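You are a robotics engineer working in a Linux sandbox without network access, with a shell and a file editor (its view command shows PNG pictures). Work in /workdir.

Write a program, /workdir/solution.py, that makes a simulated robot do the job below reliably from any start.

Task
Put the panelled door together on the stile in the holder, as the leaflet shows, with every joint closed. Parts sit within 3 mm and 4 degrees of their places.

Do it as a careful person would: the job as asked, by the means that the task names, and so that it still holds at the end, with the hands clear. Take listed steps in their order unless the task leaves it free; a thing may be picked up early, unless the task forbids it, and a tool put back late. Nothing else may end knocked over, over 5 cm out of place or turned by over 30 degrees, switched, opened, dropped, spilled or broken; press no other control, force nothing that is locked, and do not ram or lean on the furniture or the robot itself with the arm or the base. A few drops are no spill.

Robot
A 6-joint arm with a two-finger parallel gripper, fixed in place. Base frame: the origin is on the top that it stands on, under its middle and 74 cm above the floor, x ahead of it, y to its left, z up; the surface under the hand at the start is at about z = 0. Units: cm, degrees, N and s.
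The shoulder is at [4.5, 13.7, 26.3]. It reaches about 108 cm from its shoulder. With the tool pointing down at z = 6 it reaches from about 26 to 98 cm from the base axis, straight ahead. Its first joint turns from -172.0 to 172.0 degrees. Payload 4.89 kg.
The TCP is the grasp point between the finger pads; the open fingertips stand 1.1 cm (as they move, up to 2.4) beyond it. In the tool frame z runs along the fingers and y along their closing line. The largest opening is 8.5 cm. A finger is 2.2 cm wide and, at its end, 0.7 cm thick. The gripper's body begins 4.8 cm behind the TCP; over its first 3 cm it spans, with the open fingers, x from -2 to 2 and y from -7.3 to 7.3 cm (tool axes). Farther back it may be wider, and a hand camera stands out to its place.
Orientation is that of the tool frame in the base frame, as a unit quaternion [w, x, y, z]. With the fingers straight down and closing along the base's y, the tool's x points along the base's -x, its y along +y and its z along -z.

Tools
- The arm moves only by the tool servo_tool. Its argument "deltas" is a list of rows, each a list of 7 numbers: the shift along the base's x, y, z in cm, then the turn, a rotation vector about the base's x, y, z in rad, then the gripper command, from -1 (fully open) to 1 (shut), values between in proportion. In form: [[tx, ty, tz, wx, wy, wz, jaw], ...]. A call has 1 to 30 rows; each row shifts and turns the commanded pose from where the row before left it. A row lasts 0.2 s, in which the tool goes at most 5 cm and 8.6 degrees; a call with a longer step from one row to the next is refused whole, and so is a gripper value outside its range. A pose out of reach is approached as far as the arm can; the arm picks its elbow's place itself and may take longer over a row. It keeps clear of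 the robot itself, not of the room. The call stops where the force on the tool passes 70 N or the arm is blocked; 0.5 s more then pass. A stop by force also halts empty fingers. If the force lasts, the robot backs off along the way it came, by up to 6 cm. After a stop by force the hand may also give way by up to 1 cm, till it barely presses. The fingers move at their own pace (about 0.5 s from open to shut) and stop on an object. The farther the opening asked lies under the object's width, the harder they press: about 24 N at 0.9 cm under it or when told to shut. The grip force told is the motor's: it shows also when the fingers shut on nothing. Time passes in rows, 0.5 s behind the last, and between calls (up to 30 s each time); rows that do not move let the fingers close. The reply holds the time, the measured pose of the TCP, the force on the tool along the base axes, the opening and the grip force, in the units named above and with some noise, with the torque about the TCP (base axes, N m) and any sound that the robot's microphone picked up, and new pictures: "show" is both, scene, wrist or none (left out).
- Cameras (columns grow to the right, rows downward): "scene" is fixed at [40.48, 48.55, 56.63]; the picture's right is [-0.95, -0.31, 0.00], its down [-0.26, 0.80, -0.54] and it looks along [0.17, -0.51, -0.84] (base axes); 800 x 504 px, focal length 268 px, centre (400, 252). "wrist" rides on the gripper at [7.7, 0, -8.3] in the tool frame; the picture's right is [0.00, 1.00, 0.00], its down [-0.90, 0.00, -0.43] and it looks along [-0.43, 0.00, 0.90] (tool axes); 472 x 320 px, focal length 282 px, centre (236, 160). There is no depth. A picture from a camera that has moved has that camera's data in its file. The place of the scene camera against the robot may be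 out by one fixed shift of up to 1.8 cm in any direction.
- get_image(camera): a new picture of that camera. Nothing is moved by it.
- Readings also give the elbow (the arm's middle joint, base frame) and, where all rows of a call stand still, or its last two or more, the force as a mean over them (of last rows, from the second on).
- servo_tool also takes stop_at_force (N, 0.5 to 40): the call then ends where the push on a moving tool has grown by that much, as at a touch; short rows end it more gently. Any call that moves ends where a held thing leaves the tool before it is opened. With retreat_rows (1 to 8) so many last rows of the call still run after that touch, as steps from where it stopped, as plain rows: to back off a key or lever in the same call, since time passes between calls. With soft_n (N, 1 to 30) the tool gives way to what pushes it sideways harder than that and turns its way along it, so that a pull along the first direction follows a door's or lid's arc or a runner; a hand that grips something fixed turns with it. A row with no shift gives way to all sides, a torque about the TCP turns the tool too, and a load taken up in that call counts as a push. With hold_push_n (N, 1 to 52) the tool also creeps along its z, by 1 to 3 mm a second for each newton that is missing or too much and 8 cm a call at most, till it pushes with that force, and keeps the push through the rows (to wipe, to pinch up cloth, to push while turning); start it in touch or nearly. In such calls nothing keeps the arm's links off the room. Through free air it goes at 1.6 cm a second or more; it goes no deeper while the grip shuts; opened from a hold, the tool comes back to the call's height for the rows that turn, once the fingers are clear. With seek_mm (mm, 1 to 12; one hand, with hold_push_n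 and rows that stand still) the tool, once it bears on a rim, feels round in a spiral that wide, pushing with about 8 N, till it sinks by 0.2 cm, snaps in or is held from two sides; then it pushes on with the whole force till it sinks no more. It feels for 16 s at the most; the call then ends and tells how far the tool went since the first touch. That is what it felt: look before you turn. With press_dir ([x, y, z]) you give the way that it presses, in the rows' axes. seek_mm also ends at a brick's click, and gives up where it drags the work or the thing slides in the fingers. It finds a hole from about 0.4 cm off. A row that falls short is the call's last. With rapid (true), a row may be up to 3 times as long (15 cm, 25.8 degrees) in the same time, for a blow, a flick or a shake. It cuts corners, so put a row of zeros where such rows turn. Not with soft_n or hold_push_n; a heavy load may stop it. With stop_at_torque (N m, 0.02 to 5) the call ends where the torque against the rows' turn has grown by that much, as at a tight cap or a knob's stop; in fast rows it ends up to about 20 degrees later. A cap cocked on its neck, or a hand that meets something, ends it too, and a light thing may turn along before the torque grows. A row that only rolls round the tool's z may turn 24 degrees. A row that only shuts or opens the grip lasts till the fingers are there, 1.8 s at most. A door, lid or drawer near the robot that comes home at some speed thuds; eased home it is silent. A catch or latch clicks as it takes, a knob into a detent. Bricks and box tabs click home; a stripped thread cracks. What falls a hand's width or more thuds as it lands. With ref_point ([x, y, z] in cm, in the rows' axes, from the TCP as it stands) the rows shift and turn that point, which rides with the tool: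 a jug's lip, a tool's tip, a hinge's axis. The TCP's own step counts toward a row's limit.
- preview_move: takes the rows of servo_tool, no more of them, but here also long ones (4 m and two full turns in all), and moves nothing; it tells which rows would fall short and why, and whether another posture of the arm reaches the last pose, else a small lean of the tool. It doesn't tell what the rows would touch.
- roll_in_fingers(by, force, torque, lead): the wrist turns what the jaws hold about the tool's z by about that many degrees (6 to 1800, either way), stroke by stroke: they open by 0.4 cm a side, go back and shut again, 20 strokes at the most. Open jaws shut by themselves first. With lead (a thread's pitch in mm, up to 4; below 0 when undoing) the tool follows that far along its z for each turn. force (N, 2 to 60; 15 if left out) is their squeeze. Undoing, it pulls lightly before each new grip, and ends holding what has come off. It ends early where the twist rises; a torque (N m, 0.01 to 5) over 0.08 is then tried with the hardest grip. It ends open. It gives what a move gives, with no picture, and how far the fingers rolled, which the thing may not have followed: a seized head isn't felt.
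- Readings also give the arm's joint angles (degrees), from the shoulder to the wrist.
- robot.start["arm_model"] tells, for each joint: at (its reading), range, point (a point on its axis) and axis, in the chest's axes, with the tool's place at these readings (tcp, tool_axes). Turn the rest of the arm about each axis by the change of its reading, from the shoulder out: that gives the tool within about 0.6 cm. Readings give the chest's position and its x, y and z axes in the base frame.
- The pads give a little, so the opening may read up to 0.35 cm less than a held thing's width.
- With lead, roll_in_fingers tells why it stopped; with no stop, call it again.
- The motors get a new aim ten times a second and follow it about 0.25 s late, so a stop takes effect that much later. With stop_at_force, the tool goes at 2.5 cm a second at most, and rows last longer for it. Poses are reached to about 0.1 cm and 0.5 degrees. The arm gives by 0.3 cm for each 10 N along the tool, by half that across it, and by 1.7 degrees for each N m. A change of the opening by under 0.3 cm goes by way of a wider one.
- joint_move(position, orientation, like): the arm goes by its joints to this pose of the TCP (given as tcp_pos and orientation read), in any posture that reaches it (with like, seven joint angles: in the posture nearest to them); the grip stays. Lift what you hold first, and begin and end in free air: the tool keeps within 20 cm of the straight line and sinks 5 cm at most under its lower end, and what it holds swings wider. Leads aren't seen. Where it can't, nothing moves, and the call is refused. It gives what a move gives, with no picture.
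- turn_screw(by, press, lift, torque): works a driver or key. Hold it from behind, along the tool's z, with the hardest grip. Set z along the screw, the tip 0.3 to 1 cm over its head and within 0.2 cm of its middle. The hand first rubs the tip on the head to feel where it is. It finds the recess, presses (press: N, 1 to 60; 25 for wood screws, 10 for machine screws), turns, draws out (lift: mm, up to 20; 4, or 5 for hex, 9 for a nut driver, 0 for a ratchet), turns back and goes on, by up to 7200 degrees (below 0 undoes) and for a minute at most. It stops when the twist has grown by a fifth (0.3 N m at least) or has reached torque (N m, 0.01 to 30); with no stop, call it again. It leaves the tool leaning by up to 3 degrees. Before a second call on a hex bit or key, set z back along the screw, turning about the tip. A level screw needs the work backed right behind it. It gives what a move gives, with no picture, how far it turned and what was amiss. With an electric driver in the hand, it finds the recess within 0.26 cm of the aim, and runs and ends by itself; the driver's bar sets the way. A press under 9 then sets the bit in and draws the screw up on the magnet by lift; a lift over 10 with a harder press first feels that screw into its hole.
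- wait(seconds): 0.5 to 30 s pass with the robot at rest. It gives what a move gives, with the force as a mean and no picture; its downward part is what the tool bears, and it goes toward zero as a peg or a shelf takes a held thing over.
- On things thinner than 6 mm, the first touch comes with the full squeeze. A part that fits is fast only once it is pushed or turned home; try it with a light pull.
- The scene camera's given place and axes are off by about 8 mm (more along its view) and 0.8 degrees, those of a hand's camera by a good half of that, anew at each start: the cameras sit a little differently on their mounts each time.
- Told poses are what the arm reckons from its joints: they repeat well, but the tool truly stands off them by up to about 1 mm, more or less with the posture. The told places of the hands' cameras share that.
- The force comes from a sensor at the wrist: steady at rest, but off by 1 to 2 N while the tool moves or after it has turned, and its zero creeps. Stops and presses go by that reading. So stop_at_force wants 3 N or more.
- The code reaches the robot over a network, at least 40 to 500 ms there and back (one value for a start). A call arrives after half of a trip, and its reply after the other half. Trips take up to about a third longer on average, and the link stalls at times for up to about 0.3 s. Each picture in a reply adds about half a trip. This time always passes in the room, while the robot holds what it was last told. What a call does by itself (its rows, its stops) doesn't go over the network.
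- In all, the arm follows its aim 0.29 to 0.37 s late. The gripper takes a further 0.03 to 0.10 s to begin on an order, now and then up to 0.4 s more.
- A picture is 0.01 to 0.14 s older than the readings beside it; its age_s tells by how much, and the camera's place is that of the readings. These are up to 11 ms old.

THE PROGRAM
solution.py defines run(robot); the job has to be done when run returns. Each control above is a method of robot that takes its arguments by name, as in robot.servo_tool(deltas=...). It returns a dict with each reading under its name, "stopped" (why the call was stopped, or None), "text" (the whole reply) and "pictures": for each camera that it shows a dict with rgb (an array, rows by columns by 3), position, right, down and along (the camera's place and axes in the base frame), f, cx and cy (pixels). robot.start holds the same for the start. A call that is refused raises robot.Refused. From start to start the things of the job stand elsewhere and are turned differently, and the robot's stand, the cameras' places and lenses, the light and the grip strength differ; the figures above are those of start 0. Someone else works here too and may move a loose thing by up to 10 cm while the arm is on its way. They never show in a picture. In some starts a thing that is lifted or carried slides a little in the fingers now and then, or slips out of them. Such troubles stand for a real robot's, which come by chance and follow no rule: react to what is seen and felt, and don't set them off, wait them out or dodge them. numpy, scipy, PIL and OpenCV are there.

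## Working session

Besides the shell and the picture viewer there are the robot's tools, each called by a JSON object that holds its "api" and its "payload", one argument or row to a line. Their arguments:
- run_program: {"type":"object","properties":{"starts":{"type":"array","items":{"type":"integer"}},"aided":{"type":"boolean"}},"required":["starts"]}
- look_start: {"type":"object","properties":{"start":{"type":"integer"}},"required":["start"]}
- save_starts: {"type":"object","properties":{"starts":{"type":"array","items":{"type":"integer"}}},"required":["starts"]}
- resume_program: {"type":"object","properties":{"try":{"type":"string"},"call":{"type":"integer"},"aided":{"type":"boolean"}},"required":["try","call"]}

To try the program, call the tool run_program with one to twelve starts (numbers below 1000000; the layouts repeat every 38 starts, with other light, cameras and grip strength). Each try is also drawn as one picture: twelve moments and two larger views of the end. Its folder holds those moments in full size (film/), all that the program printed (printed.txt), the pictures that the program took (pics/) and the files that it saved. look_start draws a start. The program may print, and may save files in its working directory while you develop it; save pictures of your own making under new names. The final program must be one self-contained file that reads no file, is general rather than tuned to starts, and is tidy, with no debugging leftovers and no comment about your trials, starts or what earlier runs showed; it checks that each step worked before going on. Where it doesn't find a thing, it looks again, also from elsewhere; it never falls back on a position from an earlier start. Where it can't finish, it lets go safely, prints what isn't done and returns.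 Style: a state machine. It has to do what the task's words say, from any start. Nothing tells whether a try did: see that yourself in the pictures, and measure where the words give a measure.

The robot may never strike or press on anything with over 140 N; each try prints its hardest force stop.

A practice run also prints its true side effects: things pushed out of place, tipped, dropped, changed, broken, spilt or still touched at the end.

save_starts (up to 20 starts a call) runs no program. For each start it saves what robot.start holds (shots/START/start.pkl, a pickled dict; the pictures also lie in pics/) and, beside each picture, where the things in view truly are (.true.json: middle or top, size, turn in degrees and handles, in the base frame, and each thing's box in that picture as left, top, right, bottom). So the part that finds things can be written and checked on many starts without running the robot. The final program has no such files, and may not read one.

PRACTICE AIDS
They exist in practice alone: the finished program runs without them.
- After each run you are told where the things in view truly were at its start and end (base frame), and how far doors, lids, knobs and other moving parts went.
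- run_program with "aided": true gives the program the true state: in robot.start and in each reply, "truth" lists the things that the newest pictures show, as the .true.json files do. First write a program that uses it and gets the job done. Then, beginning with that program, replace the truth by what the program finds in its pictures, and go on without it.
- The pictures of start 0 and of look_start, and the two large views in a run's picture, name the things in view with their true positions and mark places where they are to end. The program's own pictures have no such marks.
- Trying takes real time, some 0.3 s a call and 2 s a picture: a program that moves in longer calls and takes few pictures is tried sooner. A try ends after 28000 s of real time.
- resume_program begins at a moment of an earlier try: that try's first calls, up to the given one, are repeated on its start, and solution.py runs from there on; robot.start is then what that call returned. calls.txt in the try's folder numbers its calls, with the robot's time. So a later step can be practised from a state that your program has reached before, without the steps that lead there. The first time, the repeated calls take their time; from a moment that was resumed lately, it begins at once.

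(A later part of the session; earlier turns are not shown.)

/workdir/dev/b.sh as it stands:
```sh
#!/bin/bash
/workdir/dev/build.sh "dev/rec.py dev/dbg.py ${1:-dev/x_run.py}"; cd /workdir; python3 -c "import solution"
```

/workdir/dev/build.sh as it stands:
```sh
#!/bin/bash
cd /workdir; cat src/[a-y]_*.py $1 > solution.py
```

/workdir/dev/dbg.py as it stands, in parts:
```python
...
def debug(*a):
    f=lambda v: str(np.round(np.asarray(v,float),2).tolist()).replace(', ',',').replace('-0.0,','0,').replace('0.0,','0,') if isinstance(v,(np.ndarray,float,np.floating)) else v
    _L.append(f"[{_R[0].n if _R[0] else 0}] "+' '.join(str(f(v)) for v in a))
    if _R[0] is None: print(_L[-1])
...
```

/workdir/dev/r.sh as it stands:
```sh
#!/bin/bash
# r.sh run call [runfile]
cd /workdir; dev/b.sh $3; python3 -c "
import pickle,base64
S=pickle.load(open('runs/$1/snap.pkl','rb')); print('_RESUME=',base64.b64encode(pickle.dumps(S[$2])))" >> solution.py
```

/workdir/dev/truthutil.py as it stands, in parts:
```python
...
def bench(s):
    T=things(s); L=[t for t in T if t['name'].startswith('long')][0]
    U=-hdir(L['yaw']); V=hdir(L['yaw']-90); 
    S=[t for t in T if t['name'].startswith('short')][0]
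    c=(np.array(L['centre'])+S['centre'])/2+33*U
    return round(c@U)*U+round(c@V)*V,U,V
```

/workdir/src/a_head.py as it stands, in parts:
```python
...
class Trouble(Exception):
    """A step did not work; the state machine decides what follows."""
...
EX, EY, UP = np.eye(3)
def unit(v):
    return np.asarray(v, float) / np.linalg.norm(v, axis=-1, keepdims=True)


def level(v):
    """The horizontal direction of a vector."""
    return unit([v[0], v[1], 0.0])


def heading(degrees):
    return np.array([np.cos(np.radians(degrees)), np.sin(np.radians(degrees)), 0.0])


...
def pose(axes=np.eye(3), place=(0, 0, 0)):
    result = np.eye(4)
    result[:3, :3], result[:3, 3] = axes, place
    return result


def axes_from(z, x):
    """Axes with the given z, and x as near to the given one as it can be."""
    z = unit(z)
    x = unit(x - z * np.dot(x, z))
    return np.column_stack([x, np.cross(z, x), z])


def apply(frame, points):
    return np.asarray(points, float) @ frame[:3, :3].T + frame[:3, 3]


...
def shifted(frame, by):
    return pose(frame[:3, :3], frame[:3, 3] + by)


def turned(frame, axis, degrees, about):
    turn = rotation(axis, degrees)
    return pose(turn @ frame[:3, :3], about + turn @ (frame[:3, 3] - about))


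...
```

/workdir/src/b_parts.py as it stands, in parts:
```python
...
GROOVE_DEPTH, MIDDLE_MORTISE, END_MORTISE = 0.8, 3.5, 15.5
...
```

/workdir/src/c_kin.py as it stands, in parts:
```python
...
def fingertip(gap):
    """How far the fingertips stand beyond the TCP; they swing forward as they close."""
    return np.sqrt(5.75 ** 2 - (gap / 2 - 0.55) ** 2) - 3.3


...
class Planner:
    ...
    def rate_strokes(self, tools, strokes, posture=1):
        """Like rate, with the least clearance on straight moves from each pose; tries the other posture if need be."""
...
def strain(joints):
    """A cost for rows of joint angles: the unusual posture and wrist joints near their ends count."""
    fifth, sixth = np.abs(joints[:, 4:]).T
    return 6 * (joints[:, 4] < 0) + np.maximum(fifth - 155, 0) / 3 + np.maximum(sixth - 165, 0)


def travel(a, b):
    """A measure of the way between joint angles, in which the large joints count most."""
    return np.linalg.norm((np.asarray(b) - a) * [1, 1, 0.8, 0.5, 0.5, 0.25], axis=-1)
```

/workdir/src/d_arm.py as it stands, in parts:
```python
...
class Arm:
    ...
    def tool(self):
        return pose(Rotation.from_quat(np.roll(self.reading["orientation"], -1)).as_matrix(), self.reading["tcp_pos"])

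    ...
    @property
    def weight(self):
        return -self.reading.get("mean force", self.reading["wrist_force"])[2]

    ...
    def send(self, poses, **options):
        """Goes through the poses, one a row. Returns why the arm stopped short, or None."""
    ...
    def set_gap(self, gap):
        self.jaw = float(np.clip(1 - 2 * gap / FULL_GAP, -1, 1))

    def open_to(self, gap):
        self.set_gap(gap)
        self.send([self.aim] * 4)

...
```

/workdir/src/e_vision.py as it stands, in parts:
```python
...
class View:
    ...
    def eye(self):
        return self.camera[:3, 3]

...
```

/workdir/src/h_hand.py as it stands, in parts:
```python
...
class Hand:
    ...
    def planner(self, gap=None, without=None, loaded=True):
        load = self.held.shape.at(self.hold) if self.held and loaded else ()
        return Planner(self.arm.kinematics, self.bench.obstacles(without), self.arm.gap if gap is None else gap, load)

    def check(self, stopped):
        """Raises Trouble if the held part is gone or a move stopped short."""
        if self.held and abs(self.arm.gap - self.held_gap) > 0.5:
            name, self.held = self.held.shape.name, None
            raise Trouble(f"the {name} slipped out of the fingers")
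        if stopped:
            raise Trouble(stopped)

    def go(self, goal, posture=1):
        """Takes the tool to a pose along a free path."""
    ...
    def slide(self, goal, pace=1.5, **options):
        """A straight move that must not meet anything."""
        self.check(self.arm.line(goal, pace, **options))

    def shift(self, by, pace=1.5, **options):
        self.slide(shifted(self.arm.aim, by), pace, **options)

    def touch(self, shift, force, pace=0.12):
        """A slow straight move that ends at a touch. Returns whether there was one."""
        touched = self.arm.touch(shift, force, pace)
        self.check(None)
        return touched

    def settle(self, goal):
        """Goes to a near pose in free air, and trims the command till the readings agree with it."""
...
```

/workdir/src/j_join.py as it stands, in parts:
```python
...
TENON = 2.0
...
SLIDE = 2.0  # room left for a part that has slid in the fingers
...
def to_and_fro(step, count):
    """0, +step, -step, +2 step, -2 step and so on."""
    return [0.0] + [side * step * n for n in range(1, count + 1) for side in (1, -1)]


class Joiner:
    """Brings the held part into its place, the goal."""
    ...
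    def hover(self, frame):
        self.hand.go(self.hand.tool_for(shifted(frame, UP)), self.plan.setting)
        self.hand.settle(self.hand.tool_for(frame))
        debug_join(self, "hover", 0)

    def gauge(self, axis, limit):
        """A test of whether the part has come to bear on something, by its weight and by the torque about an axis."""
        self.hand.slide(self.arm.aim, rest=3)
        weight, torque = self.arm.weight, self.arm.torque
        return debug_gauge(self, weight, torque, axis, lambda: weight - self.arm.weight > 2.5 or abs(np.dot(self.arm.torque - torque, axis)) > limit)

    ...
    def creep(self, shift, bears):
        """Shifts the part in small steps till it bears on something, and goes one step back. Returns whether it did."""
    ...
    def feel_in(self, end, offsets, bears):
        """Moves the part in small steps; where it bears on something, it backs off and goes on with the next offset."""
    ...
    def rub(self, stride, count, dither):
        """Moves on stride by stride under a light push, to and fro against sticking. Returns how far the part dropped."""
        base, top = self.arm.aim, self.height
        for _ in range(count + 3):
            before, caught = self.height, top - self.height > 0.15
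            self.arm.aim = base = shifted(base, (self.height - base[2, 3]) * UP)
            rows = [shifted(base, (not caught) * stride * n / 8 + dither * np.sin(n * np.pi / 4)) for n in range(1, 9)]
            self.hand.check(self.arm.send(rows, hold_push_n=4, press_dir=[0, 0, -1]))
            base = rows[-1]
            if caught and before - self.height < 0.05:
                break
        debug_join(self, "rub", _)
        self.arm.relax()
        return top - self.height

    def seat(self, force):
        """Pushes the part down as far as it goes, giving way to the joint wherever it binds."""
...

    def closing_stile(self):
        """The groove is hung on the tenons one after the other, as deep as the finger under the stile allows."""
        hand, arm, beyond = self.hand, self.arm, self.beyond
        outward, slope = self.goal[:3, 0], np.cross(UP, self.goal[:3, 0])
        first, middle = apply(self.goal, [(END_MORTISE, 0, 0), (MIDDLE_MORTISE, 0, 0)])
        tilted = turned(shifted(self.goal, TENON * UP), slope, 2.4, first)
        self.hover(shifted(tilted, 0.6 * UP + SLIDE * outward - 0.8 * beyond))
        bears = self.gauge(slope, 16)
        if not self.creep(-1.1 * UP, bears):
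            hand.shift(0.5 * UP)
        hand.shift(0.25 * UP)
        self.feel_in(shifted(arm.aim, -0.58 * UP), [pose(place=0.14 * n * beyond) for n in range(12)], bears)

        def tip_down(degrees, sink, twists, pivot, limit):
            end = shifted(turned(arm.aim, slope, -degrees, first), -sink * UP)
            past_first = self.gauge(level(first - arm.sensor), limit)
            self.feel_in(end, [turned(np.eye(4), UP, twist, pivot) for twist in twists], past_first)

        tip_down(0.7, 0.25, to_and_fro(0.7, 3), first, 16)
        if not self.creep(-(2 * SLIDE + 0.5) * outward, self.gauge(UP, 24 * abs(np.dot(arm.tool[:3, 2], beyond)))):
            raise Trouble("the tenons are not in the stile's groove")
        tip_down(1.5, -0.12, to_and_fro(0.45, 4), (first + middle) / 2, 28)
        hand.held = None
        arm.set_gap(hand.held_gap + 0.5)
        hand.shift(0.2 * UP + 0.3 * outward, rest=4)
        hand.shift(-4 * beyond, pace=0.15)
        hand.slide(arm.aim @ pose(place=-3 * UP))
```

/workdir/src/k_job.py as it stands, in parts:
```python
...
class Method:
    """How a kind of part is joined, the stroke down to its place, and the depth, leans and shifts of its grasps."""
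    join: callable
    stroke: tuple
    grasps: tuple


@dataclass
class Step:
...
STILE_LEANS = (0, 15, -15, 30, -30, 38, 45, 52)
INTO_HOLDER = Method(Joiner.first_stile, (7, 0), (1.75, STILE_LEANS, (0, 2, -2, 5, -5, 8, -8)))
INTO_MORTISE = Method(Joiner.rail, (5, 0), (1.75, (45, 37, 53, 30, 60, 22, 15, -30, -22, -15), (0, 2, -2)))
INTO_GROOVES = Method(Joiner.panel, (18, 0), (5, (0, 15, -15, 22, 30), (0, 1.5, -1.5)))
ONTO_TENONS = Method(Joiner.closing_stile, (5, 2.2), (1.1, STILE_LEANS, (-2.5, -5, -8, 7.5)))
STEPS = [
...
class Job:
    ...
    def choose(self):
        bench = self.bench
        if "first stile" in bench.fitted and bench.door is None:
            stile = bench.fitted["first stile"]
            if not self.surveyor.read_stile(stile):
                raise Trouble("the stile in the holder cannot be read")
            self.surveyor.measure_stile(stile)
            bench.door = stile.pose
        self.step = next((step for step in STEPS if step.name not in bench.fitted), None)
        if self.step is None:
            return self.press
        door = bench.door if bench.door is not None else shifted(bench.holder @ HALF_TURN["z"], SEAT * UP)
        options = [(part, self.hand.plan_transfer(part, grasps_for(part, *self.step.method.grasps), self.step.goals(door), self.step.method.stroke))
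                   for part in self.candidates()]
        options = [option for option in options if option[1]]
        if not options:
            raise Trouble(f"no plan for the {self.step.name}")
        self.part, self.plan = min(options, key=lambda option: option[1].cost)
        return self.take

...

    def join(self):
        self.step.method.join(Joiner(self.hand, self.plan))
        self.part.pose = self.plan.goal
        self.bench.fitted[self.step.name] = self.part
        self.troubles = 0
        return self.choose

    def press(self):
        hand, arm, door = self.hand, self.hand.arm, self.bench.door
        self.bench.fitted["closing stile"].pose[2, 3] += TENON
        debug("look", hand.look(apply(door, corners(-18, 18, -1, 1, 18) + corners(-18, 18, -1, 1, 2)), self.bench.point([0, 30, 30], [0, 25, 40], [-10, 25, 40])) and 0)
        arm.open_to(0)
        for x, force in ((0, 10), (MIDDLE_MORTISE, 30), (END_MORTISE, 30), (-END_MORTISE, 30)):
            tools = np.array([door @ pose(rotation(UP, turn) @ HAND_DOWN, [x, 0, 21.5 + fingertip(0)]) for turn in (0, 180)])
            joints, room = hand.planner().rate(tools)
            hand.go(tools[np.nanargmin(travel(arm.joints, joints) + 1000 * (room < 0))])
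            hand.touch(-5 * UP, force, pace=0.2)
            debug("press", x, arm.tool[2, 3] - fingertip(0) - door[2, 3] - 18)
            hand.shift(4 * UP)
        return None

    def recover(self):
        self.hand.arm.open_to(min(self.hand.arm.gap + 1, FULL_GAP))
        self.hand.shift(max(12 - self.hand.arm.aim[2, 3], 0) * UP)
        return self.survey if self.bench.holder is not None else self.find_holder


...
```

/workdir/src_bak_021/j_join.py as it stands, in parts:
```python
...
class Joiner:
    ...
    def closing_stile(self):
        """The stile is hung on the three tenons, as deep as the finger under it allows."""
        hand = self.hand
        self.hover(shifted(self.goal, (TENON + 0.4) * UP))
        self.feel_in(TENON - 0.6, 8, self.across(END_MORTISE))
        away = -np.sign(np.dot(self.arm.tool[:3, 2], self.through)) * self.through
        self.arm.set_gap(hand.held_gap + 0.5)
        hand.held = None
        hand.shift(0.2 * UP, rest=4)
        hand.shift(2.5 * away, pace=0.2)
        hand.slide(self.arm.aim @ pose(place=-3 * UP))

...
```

```bash
cd /workdir && cat runs/025_start1/debug.txt | tail -n +6 | awk '!/ g 0 / || NR%4==0'
```

```text
[14] == join closing stile
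[19] hover 0 off [-2.03,-0.77,3.22] [-0.01,-2.14,-0.39] true [-2.02,-0.87,3.3] 178
[22]   g 0 0.8 0 [-2, 0, 0] [-2.05,-0.78,2.97] [-0.01,-2.14,-0.39]
[26]   g 0 0.2 -1 [0, 1, 1] [-2.04,-0.78,2.56] [-0.01,-2.14,-0.39]
[28]   g 1 2.2 -23 [36, 23, -3] [-2.04,-0.8,2.39] [0.19,-1.48,-0.4]
[29] crept 0 off [-2.03,-0.79,2.46] [0.06,-1.78,-0.39] true [-2.02,-0.87,2.5] 178
[31]   g 0 0.1 1 [-1, -1, -1] [-2.04,-0.8,2.59] [-0.01,-2.14,-0.39]
[33]   g 1 2.8 -23 [34, 23, -3] [-2.03,-0.8,2.4] [0.19,-1.48,-0.4]
[35]   g 1 2.2 -23 [38, 23, -4] [-2.03,-0.58,2.4] [0.19,-1.48,-0.4]
[37]   g 1 2.7 -24 [41, 24, -4] [-2.03,-0.51,2.39] [0.19,-1.48,-0.4]
[39]   g 1 3.0 -26 [43, 26, -5] [-2.04,-0.34,2.36] [0.19,-1.48,-0.4]
[41]   g 1 2.7 -26 [42, 26, -5] [-2.0,-0.27,2.37] [0.19,-1.48,-0.4]
[44]   g 0 -0.3 0 [0, 0, 0] [-2.08,-0.08,2.17] [-0.01,-2.14,-0.39]
[45]   g 1 3.8 12 [62, -12, -2] [-2.08,-0.09,2.12] [0.25,-1.93,-0.4]
[47] felt in 6 off [-2.07,0.09,2.04] [-0.01,-2.14,-0.39] true [-2.02,-0.02,2.1] 178
[49]   g 0 -0.1 -1 [1, 0, -2] [-2.08,0.08,1.98] [-0.01,-2.14,-0.39]
[53]   g 0 0.1 -1 [1, 0, -2] [-2.08,0.07,1.73] [-0.07,-1.69,-0.39]
[54] felt in 0 off [-2.05,0.06,1.65] [-0.07,-1.69,-0.39] true [-2.02,-0.02,1.7] 178
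[57]   g 0 0.8 2 [13, -1, 2] [-1.86,0.05,1.62] [-0.02,-1.62,-0.47]
[61]   g 0 0.6 3 [15, 3, 3] [-1.39,0.05,1.61] [-0.02,-1.62,-0.47]
[65]   g 0 2.0 7 [37, -17, 7] [-0.95,0.09,1.64] [0,-1.73,-0.4]
[69]   g 0 2.1 8 [31, -13, 8] [-0.5,0.06,1.62] [0.1,-1.6,-0.4]
[73]   g 0 -0.3 -1 [0, -1, -1] [-0.04,0.09,1.61] [-0.17,-1.81,-0.39]
[77]   g 1 -0.1 25 [19, -9, 25] [0.42,0.03,1.63] [0.06,-1.78,-0.23]
[78] crept 0 off [0.29,0.05,1.6] [-0.04,-1.91,-0.39] true [0.31,-0.09,1.7] 178
[80]   g 1 1.1 -34 [20, -28, -3] [0.29,0.05,1.6] [-0.04,-1.91,-0.39]
[82]   g 1 2.4 -54 [39, -38, 0] [0.27,0.11,1.61] [-0.04,-1.91,0.1]
[84]   g 0 -0.4 8 [-4, 7, -2] [0.24,0.02,1.68] [-0.18,-1.7,-0.32]
[85]   g 1 3.0 -96 [63, -73, 21] [0.27,-0.02,1.64] [0.13,-1.83,-0.56]
[89]   g 0 -0.9 11 [-5, 10, -4] [0.3,0.22,1.48] [-0.14,-1.12,0.51]
[92] felt in 3 off [0.31,0.19,1.4] [-0.26,-0.21,0.83] true [0.39,0.12,1.5] 180
[95] == choose closing stile
[95] == press 
[99] look 0
[102] press 0 1.19
[105] press 3.5 1.23
[108] press 15.5 0.46
[111] press -15.5 0.19
```

```bash
cd /workdir && python3 - <<'EOF'
p='/workdir/src/j_join.py'; s=open(p).read()
a=s.index('    def closing_stile')
s=s[:a]+'''    def closing_stile(self):
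        """The groove is hung on the tenons one after the other, as deep as the finger under the stile allows."""
        hand, arm, beyond = self.hand, self.arm, self.beyond
        outward, slope = self.goal[:3, 0], np.cross(UP, self.goal[:3, 0])
        first, middle = apply(self.goal, [(END_MORTISE, 0, 0), (MIDDLE_MORTISE, 0, 0)])
        tilted = turned(shifted(self.goal, TENON * UP + SLIDE * outward), slope, 4.4, first)
        self.hover(shifted(tilted, 0.6 * UP - 0.75 * beyond))
        on_first = self.gauge(slope, 16)
        if not self.creep(-1.1 * UP, on_first):
            hand.shift(0.5 * UP)
        hand.shift(0.25 * UP)
        self.feel_in(shifted(arm.aim, -0.6 * UP), [pose(place=0.14 * n * beyond) for n in range(1, 13)], on_first)
        on_floor = self.creep(-0.9 * UP, on_first)
        hand.shift(0.2 * UP)
        if not (on_floor and self.creep(-(2 * SLIDE + 0.5) * outward, self.gauge(UP, 20))):
            raise Trouble("the first tenon is not in the stile's groove")
        twists = [turned(np.eye(4), UP, twist, first) for twist in to_and_fro(0.6, 4)]
        self.feel_in(turned(arm.aim, slope, -2.4, first), twists, self.gauge(level(first - arm.sensor), 14))
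        hand.shift(0.1 * UP)
        twists = [turned(np.eye(4), UP, twist, (first + middle) / 2) for twist in to_and_fro(0.35, 6)]
        self.feel_in(turned(arm.aim, slope, -2, first), twists, self.gauge(arm.tool[:3, 2], 16, weight_limit=8))
        hand.held = None
        arm.set_gap(hand.held_gap + 0.5)
        hand.shift(0.2 * UP + 0.3 * outward, rest=4)
        hand.shift(-3.5 * beyond, pace=0.15)
        hand.slide(arm.aim @ pose(place=-3 * UP))

    def press(self, shape, x):
        """Presses on the top of the set part with shut fingertips. Returns how far it stands above its place there."""
        hand, arm = self.hand, self.arm
        top = apply(self.goal, x * EX) + max(part.half[2] for part in shape.boxes) * UP
        tools, leans = [], []
        for lean, ahead in itertools.product(to_and_fro(15, 3), (self.along, -self.along)):
            cos, sin, _ = heading(lean)
            tools.append(pose(axes_from(sin * ahead - cos * UP, ahead), top + 4 * UP) @ pose(place=(1.1 * np.sign(lean), 0, -fingertip(0))))
            leans.append(abs(lean))
        if arm.jaw < 1:
            arm.open_to(0)
        joints, room = hand.planner().rate_strokes(np.array(tools), [-2 * UP])
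        cost = np.where(room < 0, np.inf, np.array(leans) / 4 + travel(arm.joints, joints) / 60 + strain(joints))
        if np.isinf(cost.min()):
            raise Trouble(f"the top of the {shape.name} is out of reach")
        above = tools[cost.argmin()]
        hand.go(above, np.sign(joints[cost.argmin(), 4]))
        hand.settle(above)
        hand.touch(-5.5 * UP, 15, pace=0.2)
        excess = self.height - above[2, 3] + 4
        debug("press", x, excess, leans[cost.argmin()])
        hand.slide(above)
        return excess

    def work_home(self, excess, depth, dither):
        """After a press that left the part standing high: grips it from there and rubs it into its joints."""
        hand, arm = self.hand, self.arm
        above = arm.aim
        arm.open_to(4.5)
        hand.shift((excess - depth - 4) * UP, pace=0.3, stop_at_force=6)
        arm.open_to(2.2)
        arm.open_to(0)
        self.rub(np.zeros(3), 2, dither[0] * self.along + dither[1] * self.through)
        self.seat(15)
        arm.open_to(3.2)
        hand.slide(above, pace=1.0)


'''
s=s.replace('''    def gauge(self, axis, limit):''','''    def gauge(self, axis, limit, weight_limit=2.5):''').replace("self.arm.weight > 2.5","self.arm.weight > weight_limit")
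open(p,'w').write(s)

p='/workdir/src/k_job.py'; s=open(p).read()
s=s.replace('''    grasps: tuple
''','''    grasps: tuple
    spots: tuple
    regrip: tuple
''')
s=s.replace("(0, 2, -2, 5, -5, 8, -8)))","(0, 2, -2, 5, -5, 8, -8)), (0, 15, -15), (1.5, (0.4, 0.15)))").replace("(0, 2, -2)))","(0, 2, -2)), (0,), (4, (0.5, 0)))").replace("(0, 1.5, -1.5)))","(0, 1.5, -1.5)), (0,), (5, (0, 0.5)))").replace("(-2.5, -5, -8, 7.5)))","(-2.5, -5, -8, 7.5)), (0, END_MORTISE, -END_MORTISE), (2, (0.5, 0)))")
a=s.index('    def join(self)'); b=s.index('    def recover')
s=s[:a]+'''    def join(self):
        self.step.method.join(Joiner(self.hand, self.plan))
        self.part.pose = shifted(self.plan.goal, UP)
        self.bench.fitted[self.step.name] = self.part
        return self.press

    def press(self):
        joiner, method = Joiner(self.hand, self.plan), self.step.method
        for _ in range(4):
            if all(abs(joiner.press(self.step.shape, x)) < 0.28 for x in method.spots):
                self.part.pose = self.plan.goal
                self.troubles = 0
                return self.choose
            joiner.work_home(joiner.press(self.step.shape, 0), *method.regrip)
        raise Trouble(f"the {self.step.name} does not go home")

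'''+s[b:]
s=s.replace("            return self.press\n        door","            return None\n        door")
open(p,'w').write(s)
EOF
dev/r.sh 020_start1 302
```

```text
(no output)
```

{"api": "resume_program", "payload": {
  "try": "020_start1",
  "call": 302,
  "aided": true
}}

```text
start 1: the program ran to its end; ended at 1086 s after 220 calls; force stops 0; side effects: none; picture: runs/026_start1/film.png
truly, at the start (base frame, cm): door stile middle [33.1, 7.2, 1.0], turned -121.0 degrees; end rail middle [55.5, 29.7, 1.0], turned -127.0 degrees; end rail middle [79.1, 36.8, 1.0], turned -167.0 degrees; twin-grooved rail middle [73.8, 27.6, 1.0], turned -133.0 degrees; long walnut panel middle [27.2, -21.6, 8.6], turned -135.0 degrees; short walnut panel middle [20.9, -15.2, 8.6], turned -135.0 degrees; door stile middle [48.8, -4.0, 2.0], turned -132.0 degrees; leaflet middle [82.9, 4.5, 13.3], turned -139.0 degrees
truly, at the end (base frame, cm): door stile middle [47.7, 5.2, 20.2], turned 45.0 degrees; end rail middle [36.4, -6.1, 11.2], turned 45.0 degrees; end rail middle [58.4, 16.0, 11.3], turned -135.0 degrees; twin-grooved rail middle [44.9, 2.4, 11.2], turned 45.0 degrees; long walnut panel middle [51.7, 9.2, 11.2], turned -135.0 degrees; short walnut panel middle [40.6, -1.9, 11.2], turned 45.0 degrees; door stile middle [47.3, 4.9, 3.2], turned -135.0 degrees
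press: the closing stile does not go home
```

```bash
cd /workdir && cat runs/026_start1/debug.txt | tail -n +6 | awk '!/ g 0 / || NR%5==0'
```

```text
[14] == join closing stile
[19] hover 0 off [-2.13,-0.76,3.64] [-0.21,-4.25,-0.37] true [-2.09,-0.94,3.7] 176
[23]   g 0 1.0 0 [0, 0, 1] [-2.13,-0.76,3.3] [-0.21,-4.25,-0.37]
[26]   g 1 2.5 -23 [39, 23, 0] [-2.14,-0.71,3.06] [-0.01,-3.99,-0.37]
[27] crept 0 off [-2.13,-0.72,3.12] [-0.08,-4.34,-0.37] true [-2.09,-0.8,3.2] 176
[29]   g 0 0.1 -2 [-1, 2, 0] [-2.15,-0.63,3.28] [-0.2,-4.76,-0.29]
[31]   g 1 2.6 -19 [33, 19, -1] [-2.12,-0.62,3.08] [-0.11,-4.12,-0.37]
[34]   g 1 2.8 -21 [37, 21, -2] [-2.11,-0.46,3.06] [-0.06,-4.05,-0.29]
[36]   g 1 2.5 -26 [44, 26, -3] [-2.1,-0.27,3.01] [-0.14,-3.89,-0.37]
[38]   g 1 2.9 -23 [39, 23, -2] [-2.09,-0.19,3.06] [-0.01,-3.99,-0.37]
[42] felt in 4 off [-2.1,0.01,2.79] [-0.2,-4.76,-0.29] true [-2.02,-0.16,2.8] 175
[47]   g 1 2.7 -19 [33, 19, -1] [-2.14,-0.01,2.24] [-0.11,-4.12,-0.37]
[48] crept 0 off [-2.12,-0.02,2.32] [-0.08,-4.34,-0.37] true [-2.09,-0.09,2.4] 176
[54]   g 0 0.5 1 [1, 0, 1] [-1.69,-0.01,2.51] [-0.2,-4.76,-0.29]
[59]   g 0 0.8 1 [-1, 1, 1] [-1.13,-0.02,2.55] [-0.2,-4.76,-0.29]
[64]   g 0 0.0 1 [0, 0, 1] [-0.58,0.02,2.55] [-0.2,-4.76,-0.29]
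[69]   g 0 0.2 2 [-1, -1, 2] [0,-0.02,2.54] [-0.2,-4.76,-0.29]
[72]   g 1 -0.2 35 [1, 10, 35] [0.32,-0.04,2.5] [-0.18,-4.47,-0.21]
[73] crept 0 off [0.32,-0.04,2.48] [-0.17,-4.58,-0.3] true [0.39,-0.16,2.5] 175
[75]   g 0 0.0 1 [-2, -1, 0] [0.31,-0.03,2.46] [-0.15,-4.7,-0.37]
[78]   g 1 2.5 -17 [26, -2, 1] [0.28,-0.04,2.35] [-0.08,-3.42,-0.3]
[81]   g 0 -0.1 -2 [-6, -7, -3] [0.32,0.11,2.23] [-0.3,-3.56,0.27]
[86]   g 0 0.1 -1 [-6, -5, -4] [0.34,0.08,2.05] [0.04,-2.59,0.27]
[88] felt in 1 off [0.41,0.18,1.9] [0.01,-2.37,0.27] true [0.46,0.05,1.9] 178
[92]   g 0 1.0 6 [5, 4, 2] [0.41,0.19,1.9] [-0.05,-1.91,0.27]
[97]   g 0 1.1 8 [6, 5, -2] [0.41,0.16,1.61] [-0.29,-0.9,0.27]
[100] felt in 0 off [0.36,0.15,1.5] [-0.25,-0.32,0.27] true [0.46,0.05,1.5] 180
[103] == press closing stile
[109] press 0 1.15 0.0
[115] press 0 1.16 0.0
[125] rub 4 off [-2.82,0.06,2.49] [-87.65,24.28,23.5] true [0.17,0.05,1.2] 177
[128] seat 0 off [-2.75,0.15,2.51] [-87.44,24.36,23.66] true [0.24,0.12,1.2] 177
[136] press 0 1.12 0.0
[142] press 0 1.12 0.0
[152] rub 4 off [-2.85,-0.07,2.39] [-87.57,24.0,24.02] true [0.24,-0.02,1.1] 177
[155] seat 0 off [-2.81,-0.01,2.36] [-87.76,24.13,24.06] true [0.24,-0.02,1.1] 177
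[163] press 0 1.11 0.0
[169] press 0 1.12 0.0
[179] rub 4 off [-2.81,-0.04,2.36] [-87.78,23.93,23.86] true [0.39,-0.02,1.1] 177
[182] seat 0 off [-2.77,-0.05,2.33] [-87.8,23.72,23.67] true [0.46,-0.09,1.1] 177
[190] press 0 1.11 0.0
[196] press 0 1.15 0.0
[206] rub 4 off [-2.84,0.08,2.34] [-87.41,24.01,24.09] true [0.46,0.05,1.1] 177
[209] seat 0 off [-2.83,0.11,2.34] [-87.41,24.01,24.09] true [0.46,0.05,1.1] 177
[211] TROUBLE the closing stile does not go home
[211] == recover closing stile
[213] == survey closing stile
[220] parts
[220] == choose closing stile
```

```bash
cd /workdir && sed -n 100,110p runs/026_start1/trace.txt | cut -c1-200; sed -n 118,127p runs/026_start1/trace.txt | cut -c1-220; ls runs/026_start1/film
```

```text
100 t=830.5 servo 4 [] p=[50.53,4.83,20.62] F=[0.6,4.0,1.4] M=[-0.34,-0.19,0.3] g=4.0/37.5  true-mine(tool)=[0.13,0.0,-0.04] y45.0 t180 z[18.5,22.8]
101 t=832.3 servo 5 [] p=[50.33,4.68,20.79] F=[2.1,5.4,3.8] M=[-0.19,-0.18,0.25] g=4.53/0.1  
102 t=837.9 servo 24 [] p=[52.75,2.29,20.8] F=[0.3,4.7,2.7] M=[-0.27,-0.16,0.21] g=4.53/0.1  
103 t=839.3 servo 3 [] p=[53.48,-0.61,20.78] F=[0.8,4.0,4.2] M=[-0.46,-0.21,0.25] g=4.53/0.1  
104 t=841.1 servo 4 [] p=[53.49,-0.66,20.77] F=[1.3,3.7,3.3] M=[-0.35,-0.17,0.31] g=0.0/27.5  
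105 t=847.5 servo 27 [] p=[47.39,4.86,27.55] F=[-0.6,6.4,4.5] M=[-0.85,-0.01,-0.16] g=0.0/26.9  
106 t=848.7 servo 2 [] p=[47.39,4.86,27.55] F=[-0.5,6.5,4.4] M=[-0.86,-0.01,-0.16] g=0.0/27.4  
107 t=849.9 servo 2 [] p=[47.38,4.86,27.54] F=[-1.0,6.5,3.9] M=[-0.87,-0.07,-0.15] g=0.0/27.8  
108 t=851.1 servo 2 [] p=[47.39,4.86,27.54] F=[-0.9,6.9,4.0] M=[-0.92,-0.06,-0.16] g=0.0/27.4  
109 t=855.6 servo 28 [15] p=[47.45,4.85,24.68] F=[0.0,0.2,2.4] M=[0.01,0.02,0.01] g=0.0/27.3 ['stopped in row 19: force'] 
110 t=856.9 servo 2 [] p=[47.31,4.88,27.46] F=[-0.3,-0.4,0.3] M=[0.06,-0.05,-0.01] g=0.0/27.5  
118 t=873.8 servo 17 [6] p=[47.35,4.88,22.73] F=[-0.6,0.4,1.3] M=[-0.05,-0.08,0.01] g=4.49/0.0  
119 t=875.6 servo 4 [] p=[47.35,4.89,22.74] F=[-0.9,0.0,0.8] M=[-0.01,-0.12,0.02] g=2.16/0.1  
120 t=877.5 servo 4 [] p=[47.35,4.89,22.74] F=[-1.1,0.5,0.8] M=[-0.04,-0.13,0.01] g=2.0/37.7  
121 t=879.9 servo 8 [4,[0,0,-1]] p=[47.33,4.86,22.73] F=[0.2,1.1,1.7] M=[-0.04,-0.04,0.0] g=2.0/38.0  
122 t=882.3 servo 8 [4,[0,0,-1]] p=[47.27,4.87,22.72] F=[0.7,1.7,2.4] M=[-0.09,-0.06,0.0] g=2.0/37.4  
123 t=884.7 servo 8 [4,[0,0,-1]] p=[47.33,4.85,22.72] F=[-1.1,-0.1,3.4] M=[0.03,-0.11,0.02] g=2.0/37.4  
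124 t=887.1 servo 8 [4,[0,0,-1]] p=[47.3,4.86,22.72] F=[0.0,0.3,1.4] M=[-0.1,0.05,0.0] g=2.0/37.5  
125 t=889.5 servo 8 [4,[0,0,-1]] p=[47.35,4.84,22.71] F=[-0.9,0.3,4.4] M=[-0.03,-0.07,0.0] g=2.0/37.7  
126 t=892.0 servo 8 [2] p=[47.35,4.85,22.72] F=[0.2,0.9,0.7] M=[-0.09,0.06,0.0] g=2.0/37.7  
127 t=893.8 servo 21 [15] p=[47.41,4.87,22.71] F=[0.7,0.5,1.5] M=[0.04,0.09,0.01] g=2.0/37.8 ['stopped in row 6: force'] 
00_652s.png
01_689s.png
02_726s.png
03_765s.png
04_806s.png
05_849s.png
06_849s.png
07_894s.png
08_943s.png
09_993s.png
10_1046s.png
11_1086s.png
```

```bash
cd /workdir && python3 - <<'EOF'
import cv2,numpy as np
ims=[cv2.imread(f'runs/026_start1/film/{n}.png') for n in ('05_849s','07_894s','09_993s','11_1086s')]
print(ims[0].shape)
h,w=ims[0].shape[:2]
c=[cv2.resize(i[int(h*.42):int(h*.72),int(w*.5):int(w*.92)],None,fx=1.8*800/w,fy=1.8*800/w,interpolation=cv2.INTER_CUBIC) for i in ims]
cv2.imwrite('view/a.png',np.vstack([np.hstack(c[:2]),np.hstack(c[2:])]))
EOF
```

```text
(400, 640, 3)
```

View /workdir/view/a.png

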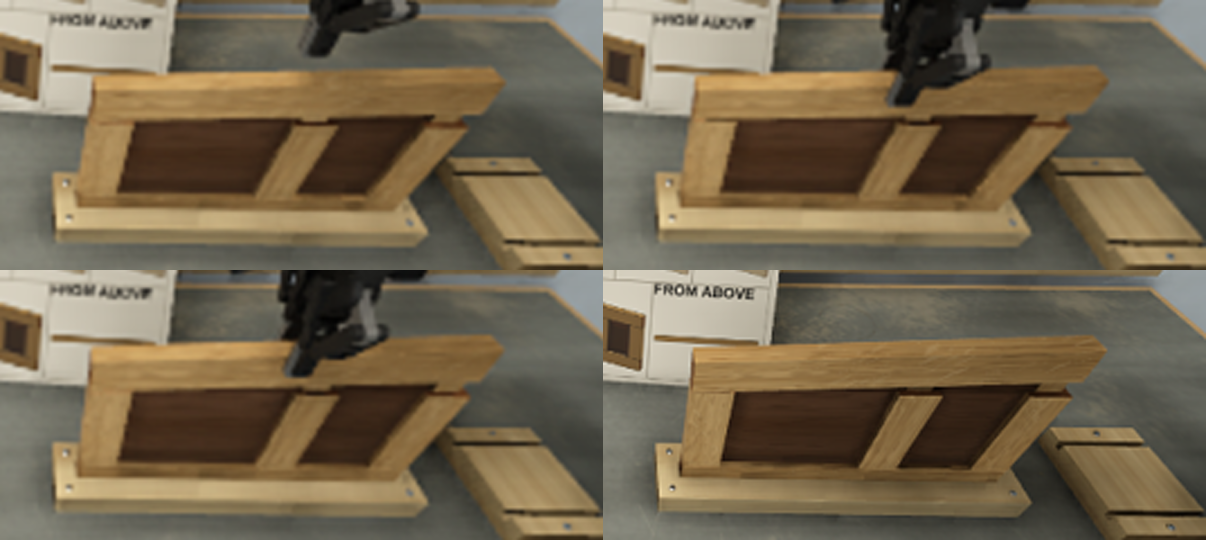

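```bash
cd /workdir && python3 - <<'EOF'
p='/workdir/src/j_join.py'; s=open(p).read()
s=s.replace("hand.shift(0.2 * UP + 0.3 * outward, rest=4)","hand.shift(0.2 * UP, rest=4)")
s=s.replace("def work_home(self, excess, depth, dither):","def work_home(self, excess, depth, way):")
s=s.replace("self.rub(np.zeros(3), 2, dither[0] * self.along + dither[1] * self.through)","self.rub(0.12 * way, 8, 0.08 * way)")
s=s.replace('''        base, top = self.arm.aim, self.height
        for _ in range(count + 3):''','''        base, top, free = self.arm.aim, self.height, self.arm.force
        for _ in range(count + 3):''')
s=s.replace('''            if caught and before - self.height < 0.05:
''','''            debug("  g rub", top - self.height, np.dot(free - self.arm.force, unit(stride)))
            if caught and before - self.height < 0.05 or np.dot(free - self.arm.force, unit(stride)) > 8:
''')
open(p,'w').write(s)
p='/workdir/src/d_arm.py'; s=open(p).read()
s=s.replace('''    def weight(self):
        return -self.reading.get("mean force", self.reading["wrist_force"])[2]''','''    def force(self):
        return np.array(self.reading.get("mean force", self.reading["wrist_force"]))

    @property
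    def weight(self):
        return -self.force[2]''')
open(p,'w').write(s)
p='/workdir/src/k_job.py'; s=open(p).read()
s=s.replace("(1.5, (0.4, 0.15))","(1.5, EX)").replace("(4, (0.5, 0))","(4, EX)").replace("(5, (0, 0.5))","(5, EY)").replace("(0, END_MORTISE, -END_MORTISE), (2, (0.5, 0))","(MIDDLE_MORTISE, END_MORTISE, -END_MORTISE), (2, EX)")
a=s.index('        for _ in range(4):\n            if all(abs'); b=s.index('        raise Trouble(f"the {self.step.name} does not go home')
s=s[:a]+'''        for side in (1, -1, 1, -1, 0):
            excess = joiner.press(self.step.shape, method.spots[0])
            if excess < 0.28:
                if all(joiner.press(self.step.shape, x) < 0.28 for x in method.spots[1:]):
                    self.part.pose = self.plan.goal
                    self.troubles = 0
                    return self.choose
                excess = joiner.press(self.step.shape, method.spots[0])
            if side:
                joiner.work_home(excess, method.regrip[0], side * self.plan.goal[:3, :3] @ method.regrip[1])
'''+s[b:]
open(p,'w').write(s)
EOF
dev/r.sh 020_start1 302
```

```text
(no output)
```

{"api": "resume_program", "payload": {
  "try": "020_start1",
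  "call": 302,
  "aided": true
}}

```text
start 1: the program ran to its end; ended at 1109 s after 226 calls; force stops 0; side effects: none; picture: runs/027_start1/film.png
truly, at the start (base frame, cm): door stile middle [33.1, 7.2, 1.0], turned -121.0 degrees; end rail middle [55.5, 29.7, 1.0], turned -127.0 degrees; end rail middle [79.1, 36.8, 1.0], turned -167.0 degrees; twin-grooved rail middle [73.8, 27.6, 1.0], turned -133.0 degrees; long walnut panel middle [27.2, -21.6, 8.6], turned -135.0 degrees; short walnut panel middle [20.9, -15.2, 8.6], turned -135.0 degrees; door stile middle [48.8, -4.0, 2.0], turned -132.0 degrees; leaflet middle [82.9, 4.5, 13.3], turned -139.0 degrees
truly, at the end (base frame, cm): door stile middle [47.7, 5.2, 20.2], turned 45.0 degrees; end rail middle [36.5, -5.9, 11.2], turned 45.0 degrees; end rail middle [58.5, 16.0, 11.2], turned -135.0 degrees; twin-grooved rail middle [45.0, 2.5, 11.2], turned 45.0 degrees; long walnut panel middle [51.8, 9.3, 11.2], turned -135.0 degrees; short walnut panel middle [40.8, -1.7, 11.2], turned 45.0 degrees; door stile middle [47.4, 5.0, 3.2], turned -135.0 degrees
press: the closing stile does not go home
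```

```bash
cd /workdir && cat runs/027_start1/debug.txt | tail -n +6 | grep -v ' g [01] '
```

```text
[14] == join closing stile
[19] hover 0 off [-2.25,-0.85,3.59] [0.35,-4.87,0.11] true [-2.16,-1.01,3.6] 175
[25] crept 0 off [-2.26,-0.78,3.34] [0.39,-4.69,0.1] true [-2.23,-0.94,3.4] 175
[44] felt in 6 off [-2.21,0.19,2.96] [0.32,-5.04,0.1] true [-2.16,0.12,3.0] 175
[50] crept 0 off [-2.2,0.18,2.53] [0.39,-4.69,0.1] true [-2.16,-0.02,2.5] 175
[75] crept 0 off [0.2,0.13,2.72] [0.29,-4.82,0.1] true [0.24,-0.02,2.8] 175
[88] felt in 0 off [0.29,0.14,2.02] [0.44,-2.49,0.1] true [0.31,0.05,2.1] 177
[100] felt in 0 off [0.29,0.18,1.61] [0.06,-0.45,0.17] true [0.31,0.05,1.7] 179
[103] == press closing stile
[109] press 3.5 1.24 0.0
[115]   g rub 0.01 1.1
[116]   g rub 0.03 2.51
[117]   g rub 0.03 3.15
[118]   g rub 0.01 2.93
[119]   g rub 0.01 4.21
[120]   g rub 0.03 4.42
[121]   g rub 0.0 4.56
[122]   g rub 0.0 5.55
[123]   g rub -0.01 5.83
[124]   g rub -0.01 6.05
[125]   g rub -0.01 5.9
[125] rub 10 off [-7.36,0.03,2.36] [-87.6,23.15,22.48] true [-0.75,-0.02,1.4] 179
[128] seat 0 off [-7.11,0.02,2.31] [-87.78,22.93,22.21] true [-0.46,-0.02,1.3] 179
[136] press 3.5 1.21 0.0
[142]   g rub -0.02 0.9
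[143]   g rub -0.02 1.47
[144]   g rub -0.03 1.97
[145]   g rub -0.01 2.39
[146]   g rub -0.01 3.31
[147]   g rub -0.01 3.24
[148]   g rub -0.01 6.63
[149]   g rub -0.01 6.56
[150]   g rub -0.01 6.14
[151]   g rub -0.03 6.84
[152]   g rub -0.06 9.74
[152] rub 10 off [-5.32,0.04,2.49] [-87.53,23.88,24.09] true [1.16,0.05,1.2] 176
[155] seat 0 off [-5.57,0.07,2.47] [-87.38,23.89,24.16] true [0.88,0.05,1.1] 177
[163] press 3.5 1.34 0.0
[169]   g rub 0.0 1.39
[170]   g rub -0.02 2.67
[171]   g rub -0.01 2.17
[172]   g rub -0.01 3.73
[173]   g rub -0.02 4.43
[174]   g rub -0.04 5.35
[175]   g rub -0.03 3.51
[176]   g rub -0.05 5.71
[177]   g rub -0.03 5.78
[178]   g rub -0.03 5.99
[179]   g rub -0.02 6.41
[179] rub 10 off [-7.33,-0.01,2.57] [-87.94,22.72,22.69] true [-0.46,-0.02,1.3] 179
[182] seat 0 off [-7.1,-0.01,2.49] [-88.19,22.52,22.64] true [-0.32,-0.02,1.3] 179
[190] press 3.5 1.23 0.0
[196]   g rub 0.01 1.41
[197]   g rub 0.03 2.4
[198]   g rub 0.01 2.68
[199]   g rub 0.0 2.61
[200]   g rub 0.0 3.46
[201]   g rub 0.0 3.32
[202]   g rub 0.0 6.36
[203]   g rub 0.0 6.29
[204]   g rub -0.02 7.13
[205]   g rub 0.0 10.17
[205] rub 9 off [-5.4,-0.02,2.44] [-87.37,23.77,23.88] true [1.16,0.05,1.2] 176
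[208] seat 0 off [-5.67,0.07,2.43] [-87.37,23.77,23.88] true [0.88,0.05,1.1] 177
[216] press 3.5 1.35 0.0
[217] TROUBLE the closing stile does not go home
[217] == recover closing stile
[219] == survey closing stile
[226] parts
[226] == choose closing stile
```

```bash
cd /workdir && python3 - <<'EOF'
p='/workdir/src/j_join.py'; s=open(p).read()
s=s.replace("        self.rub(0.12 * way, 8, 0.08 * way)\n",'''        lifted, resting = shifted(arm.aim, 0.3 * UP), self.height
        for shift in to_and_fro(0.1, 3):
            eased_off = shifted(lifted, (0.3 + shift) * way)
            hand.slide(shifted(arm.aim, (lifted[2, 3] - arm.aim[2, 3]) * UP))
            hand.check(arm.send([shifted(eased_off, 0.2 * np.sin(n * np.pi / 3) * np.cross(UP, way)) for n in range(19)]))
            hand.touch(-0.9 * UP, 4)
            debug("  g probe", shift, resting - self.height)
            if resting - self.height > 0.3:
                break
''')
s=s.replace('''        base, top, free = self.arm.aim, self.height, self.arm.force
''','''        base, top = self.arm.aim, self.height
''')
s=s.replace('''            debug("  g rub", top - self.height, np.dot(free - self.arm.force, unit(stride)))
            if caught and before - self.height < 0.05 or np.dot(free - self.arm.force, unit(stride)) > 8:
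''','''            if caught and before - self.height < 0.05:
''')
open(p,'w').write(s)
EOF
dev/b.sh
```

```text
(no output)
```

{"api": "run_program", "payload": {
  "starts": [1,7,9,11],
  "aided": true
}}

```text
start 1: the program ran to its end; ended at 900 s after 413 calls; force stops 0; side effects: door panel long is still touched; picture: runs/028_start1/film.png
truly, at the start (base frame, cm): door stile middle [33.1, 7.2, 1.0], turned -121.0 degrees; end rail middle [55.5, 29.7, 1.0], turned -127.0 degrees; end rail middle [79.1, 36.8, 1.0], turned -167.0 degrees; twin-grooved rail middle [73.8, 27.6, 1.0], turned -133.0 degrees; long walnut panel middle [27.2, -21.6, 8.6], turned -135.0 degrees; short walnut panel middle [20.9, -15.2, 8.6], turned -135.0 degrees; door stile middle [48.8, -4.0, 2.0], turned -132.0 degrees; leaflet middle [82.9, 4.5, 13.3], turned -139.0 degrees
truly, at the end (base frame, cm): door stile middle [33.1, 7.2, 1.0], turned -121.0 degrees; end rail middle [36.5, -6.2, 11.2], turned 45.0 degrees; end rail middle [58.6, 15.6, 11.2], turned -135.0 degrees; twin-grooved rail middle [44.8, 2.4, 11.2], turned 45.0 degrees; long walnut panel middle [52.0, 8.7, 23.6], turned -135.0 degrees; short walnut panel middle [20.9, -15.2, 8.6], turned -135.0 degrees; door stile middle [47.4, 4.9, 3.2], turned -135.0 degrees; leaflet middle [82.9, 4.5, 13.3], turned -139.0 degrees
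choose: no plan for the first stile
choose: no plan for the first stile
choose: no plan for the first stile
join: the long panel does not find its way in

start 7: the program ran to its end; ended at 553 s after 226 calls; force stops 0; side effects: none; picture: runs/028_start7/film.png
truly, at the start (base frame, cm): door stile middle [17.2, 37.2, 1.0], turned -105.0 degrees; end rail middle [27.1, 66.1, 1.0], turned -90.0 degrees; end rail middle [23.9, 85.2, 1.0], turned -83.0 degrees; twin-grooved rail middle [29.9, 72.8, 1.0], turned -94.0 degrees; long walnut panel middle [34.5, 9.0, 8.6], turned -90.0 degrees; short walnut panel middle [25.5, 9.0, 8.6], turned -90.0 degrees; door stile middle [39.1, 43.1, 2.0], turned 99.0 degrees; leaflet middle [55.4, 71.1, 13.3], turned -91.0 degrees
truly, at the end (base frame, cm): door stile middle [17.2, 37.2, 1.0], turned -105.0 degrees; end rail middle [30.0, 26.5, 11.2], turned 90.0 degrees; end rail middle [20.0, 92.5, 1.0], turned -101.0 degrees; twin-grooved rail middle [30.0, 38.5, 11.2], turned -90.0 degrees; long walnut panel middle [34.5, 9.0, 8.6], turned -90.0 degrees; short walnut panel middle [25.5, 9.0, 8.6], turned -90.0 degrees; door stile middle [30.0, 42.0, 3.2], turned -90.0 degrees
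take: the fingers did not close on the rail
choose: no plan for the end rail by the long panel
choose: no plan for the end rail by the long panel
choose: no plan for the end rail by the long panel

start 9: the program ran to its end; ended at 1297 s after 619 calls; force stops 0; side effects: door panel short is still touched; picture: runs/028_start9/film.png
truly, at the start (base frame, cm): door stile middle [39.5, 15.1, 1.0], turned -116.0 degrees; end rail middle [70.1, 31.5, 1.0], turned -114.0 degrees; end rail middle [77.0, 50.6, 1.0], turned -113.0 degrees; twin-grooved rail middle [78.8, 35.4, 1.0], turned -137.0 degrees; long walnut panel middle [34.3, -14.5, 8.6], turned -135.0 degrees; short walnut panel middle [27.9, -8.1, 8.6], turned -135.0 degrees; door stile middle [49.7, -7.7, 2.0], turned -126.0 degrees
truly, at the end (base frame, cm): door stile middle [39.5, 15.1, 1.0], turned -116.0 degrees; end rail middle [43.7, 0.5, 11.3], turned 45.0 degrees; end rail middle [48.9, 5.8, 11.0], turned -138.0 degrees; twin-grooved rail middle [65.6, 22.7, 11.2], turned -135.0 degrees; long walnut panel middle [59.0, 16.1, 11.2], turned -135.0 degrees; short walnut panel middle [47.8, 4.8, 23.9], turned -137.0 degrees; door stile middle [54.4, 12.0, 3.2], turned -135.0 degrees
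join: the short panel does not find its way in

start 11: the program ran to its end; ended at 114 s after 45 calls; force stops 0; side effects: none; picture: runs/028_start11/film.png
truly, at the start (base frame, cm): door stile middle [10.6, 47.1, 1.0], turned -76.0 degrees; end rail middle [20.2, 73.3, 1.0], turned -81.0 degrees; end rail middle [25.9, 90.7, 1.0], turned -86.0 degrees; twin-grooved rail middle [20.4, 82.1, 1.0], turned -78.0 degrees; long walnut panel middle [29.5, 14.0, 8.6], turned -90.0 degrees; short walnut panel middle [20.5, 14.0, 8.6], turned -90.0 degrees; door stile middle [39.4, 50.0, 2.0], turned 87.0 degrees
truly, at the end (base frame, cm): door stile middle [10.6, 47.1, 1.0], turned -76.0 degrees; end rail middle [20.2, 73.3, 1.0], turned -81.0 degrees; end rail middle [25.9, 90.7, 1.0], turned -86.0 degrees; twin-grooved rail middle [20.4, 82.1, 1.0], turned -78.0 degrees; long walnut panel middle [29.5, 14.0, 8.6], turned -90.0 degrees; short walnut panel middle [20.5, 14.0, 8.6], turned -90.0 degrees; door stile middle [39.4, 50.0, 2.0], turned 87.0 degrees
choose: no plan for the first stile
choose: no plan for the first stile
choose: no plan for the first stile
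choose: no plan for the first stile
```

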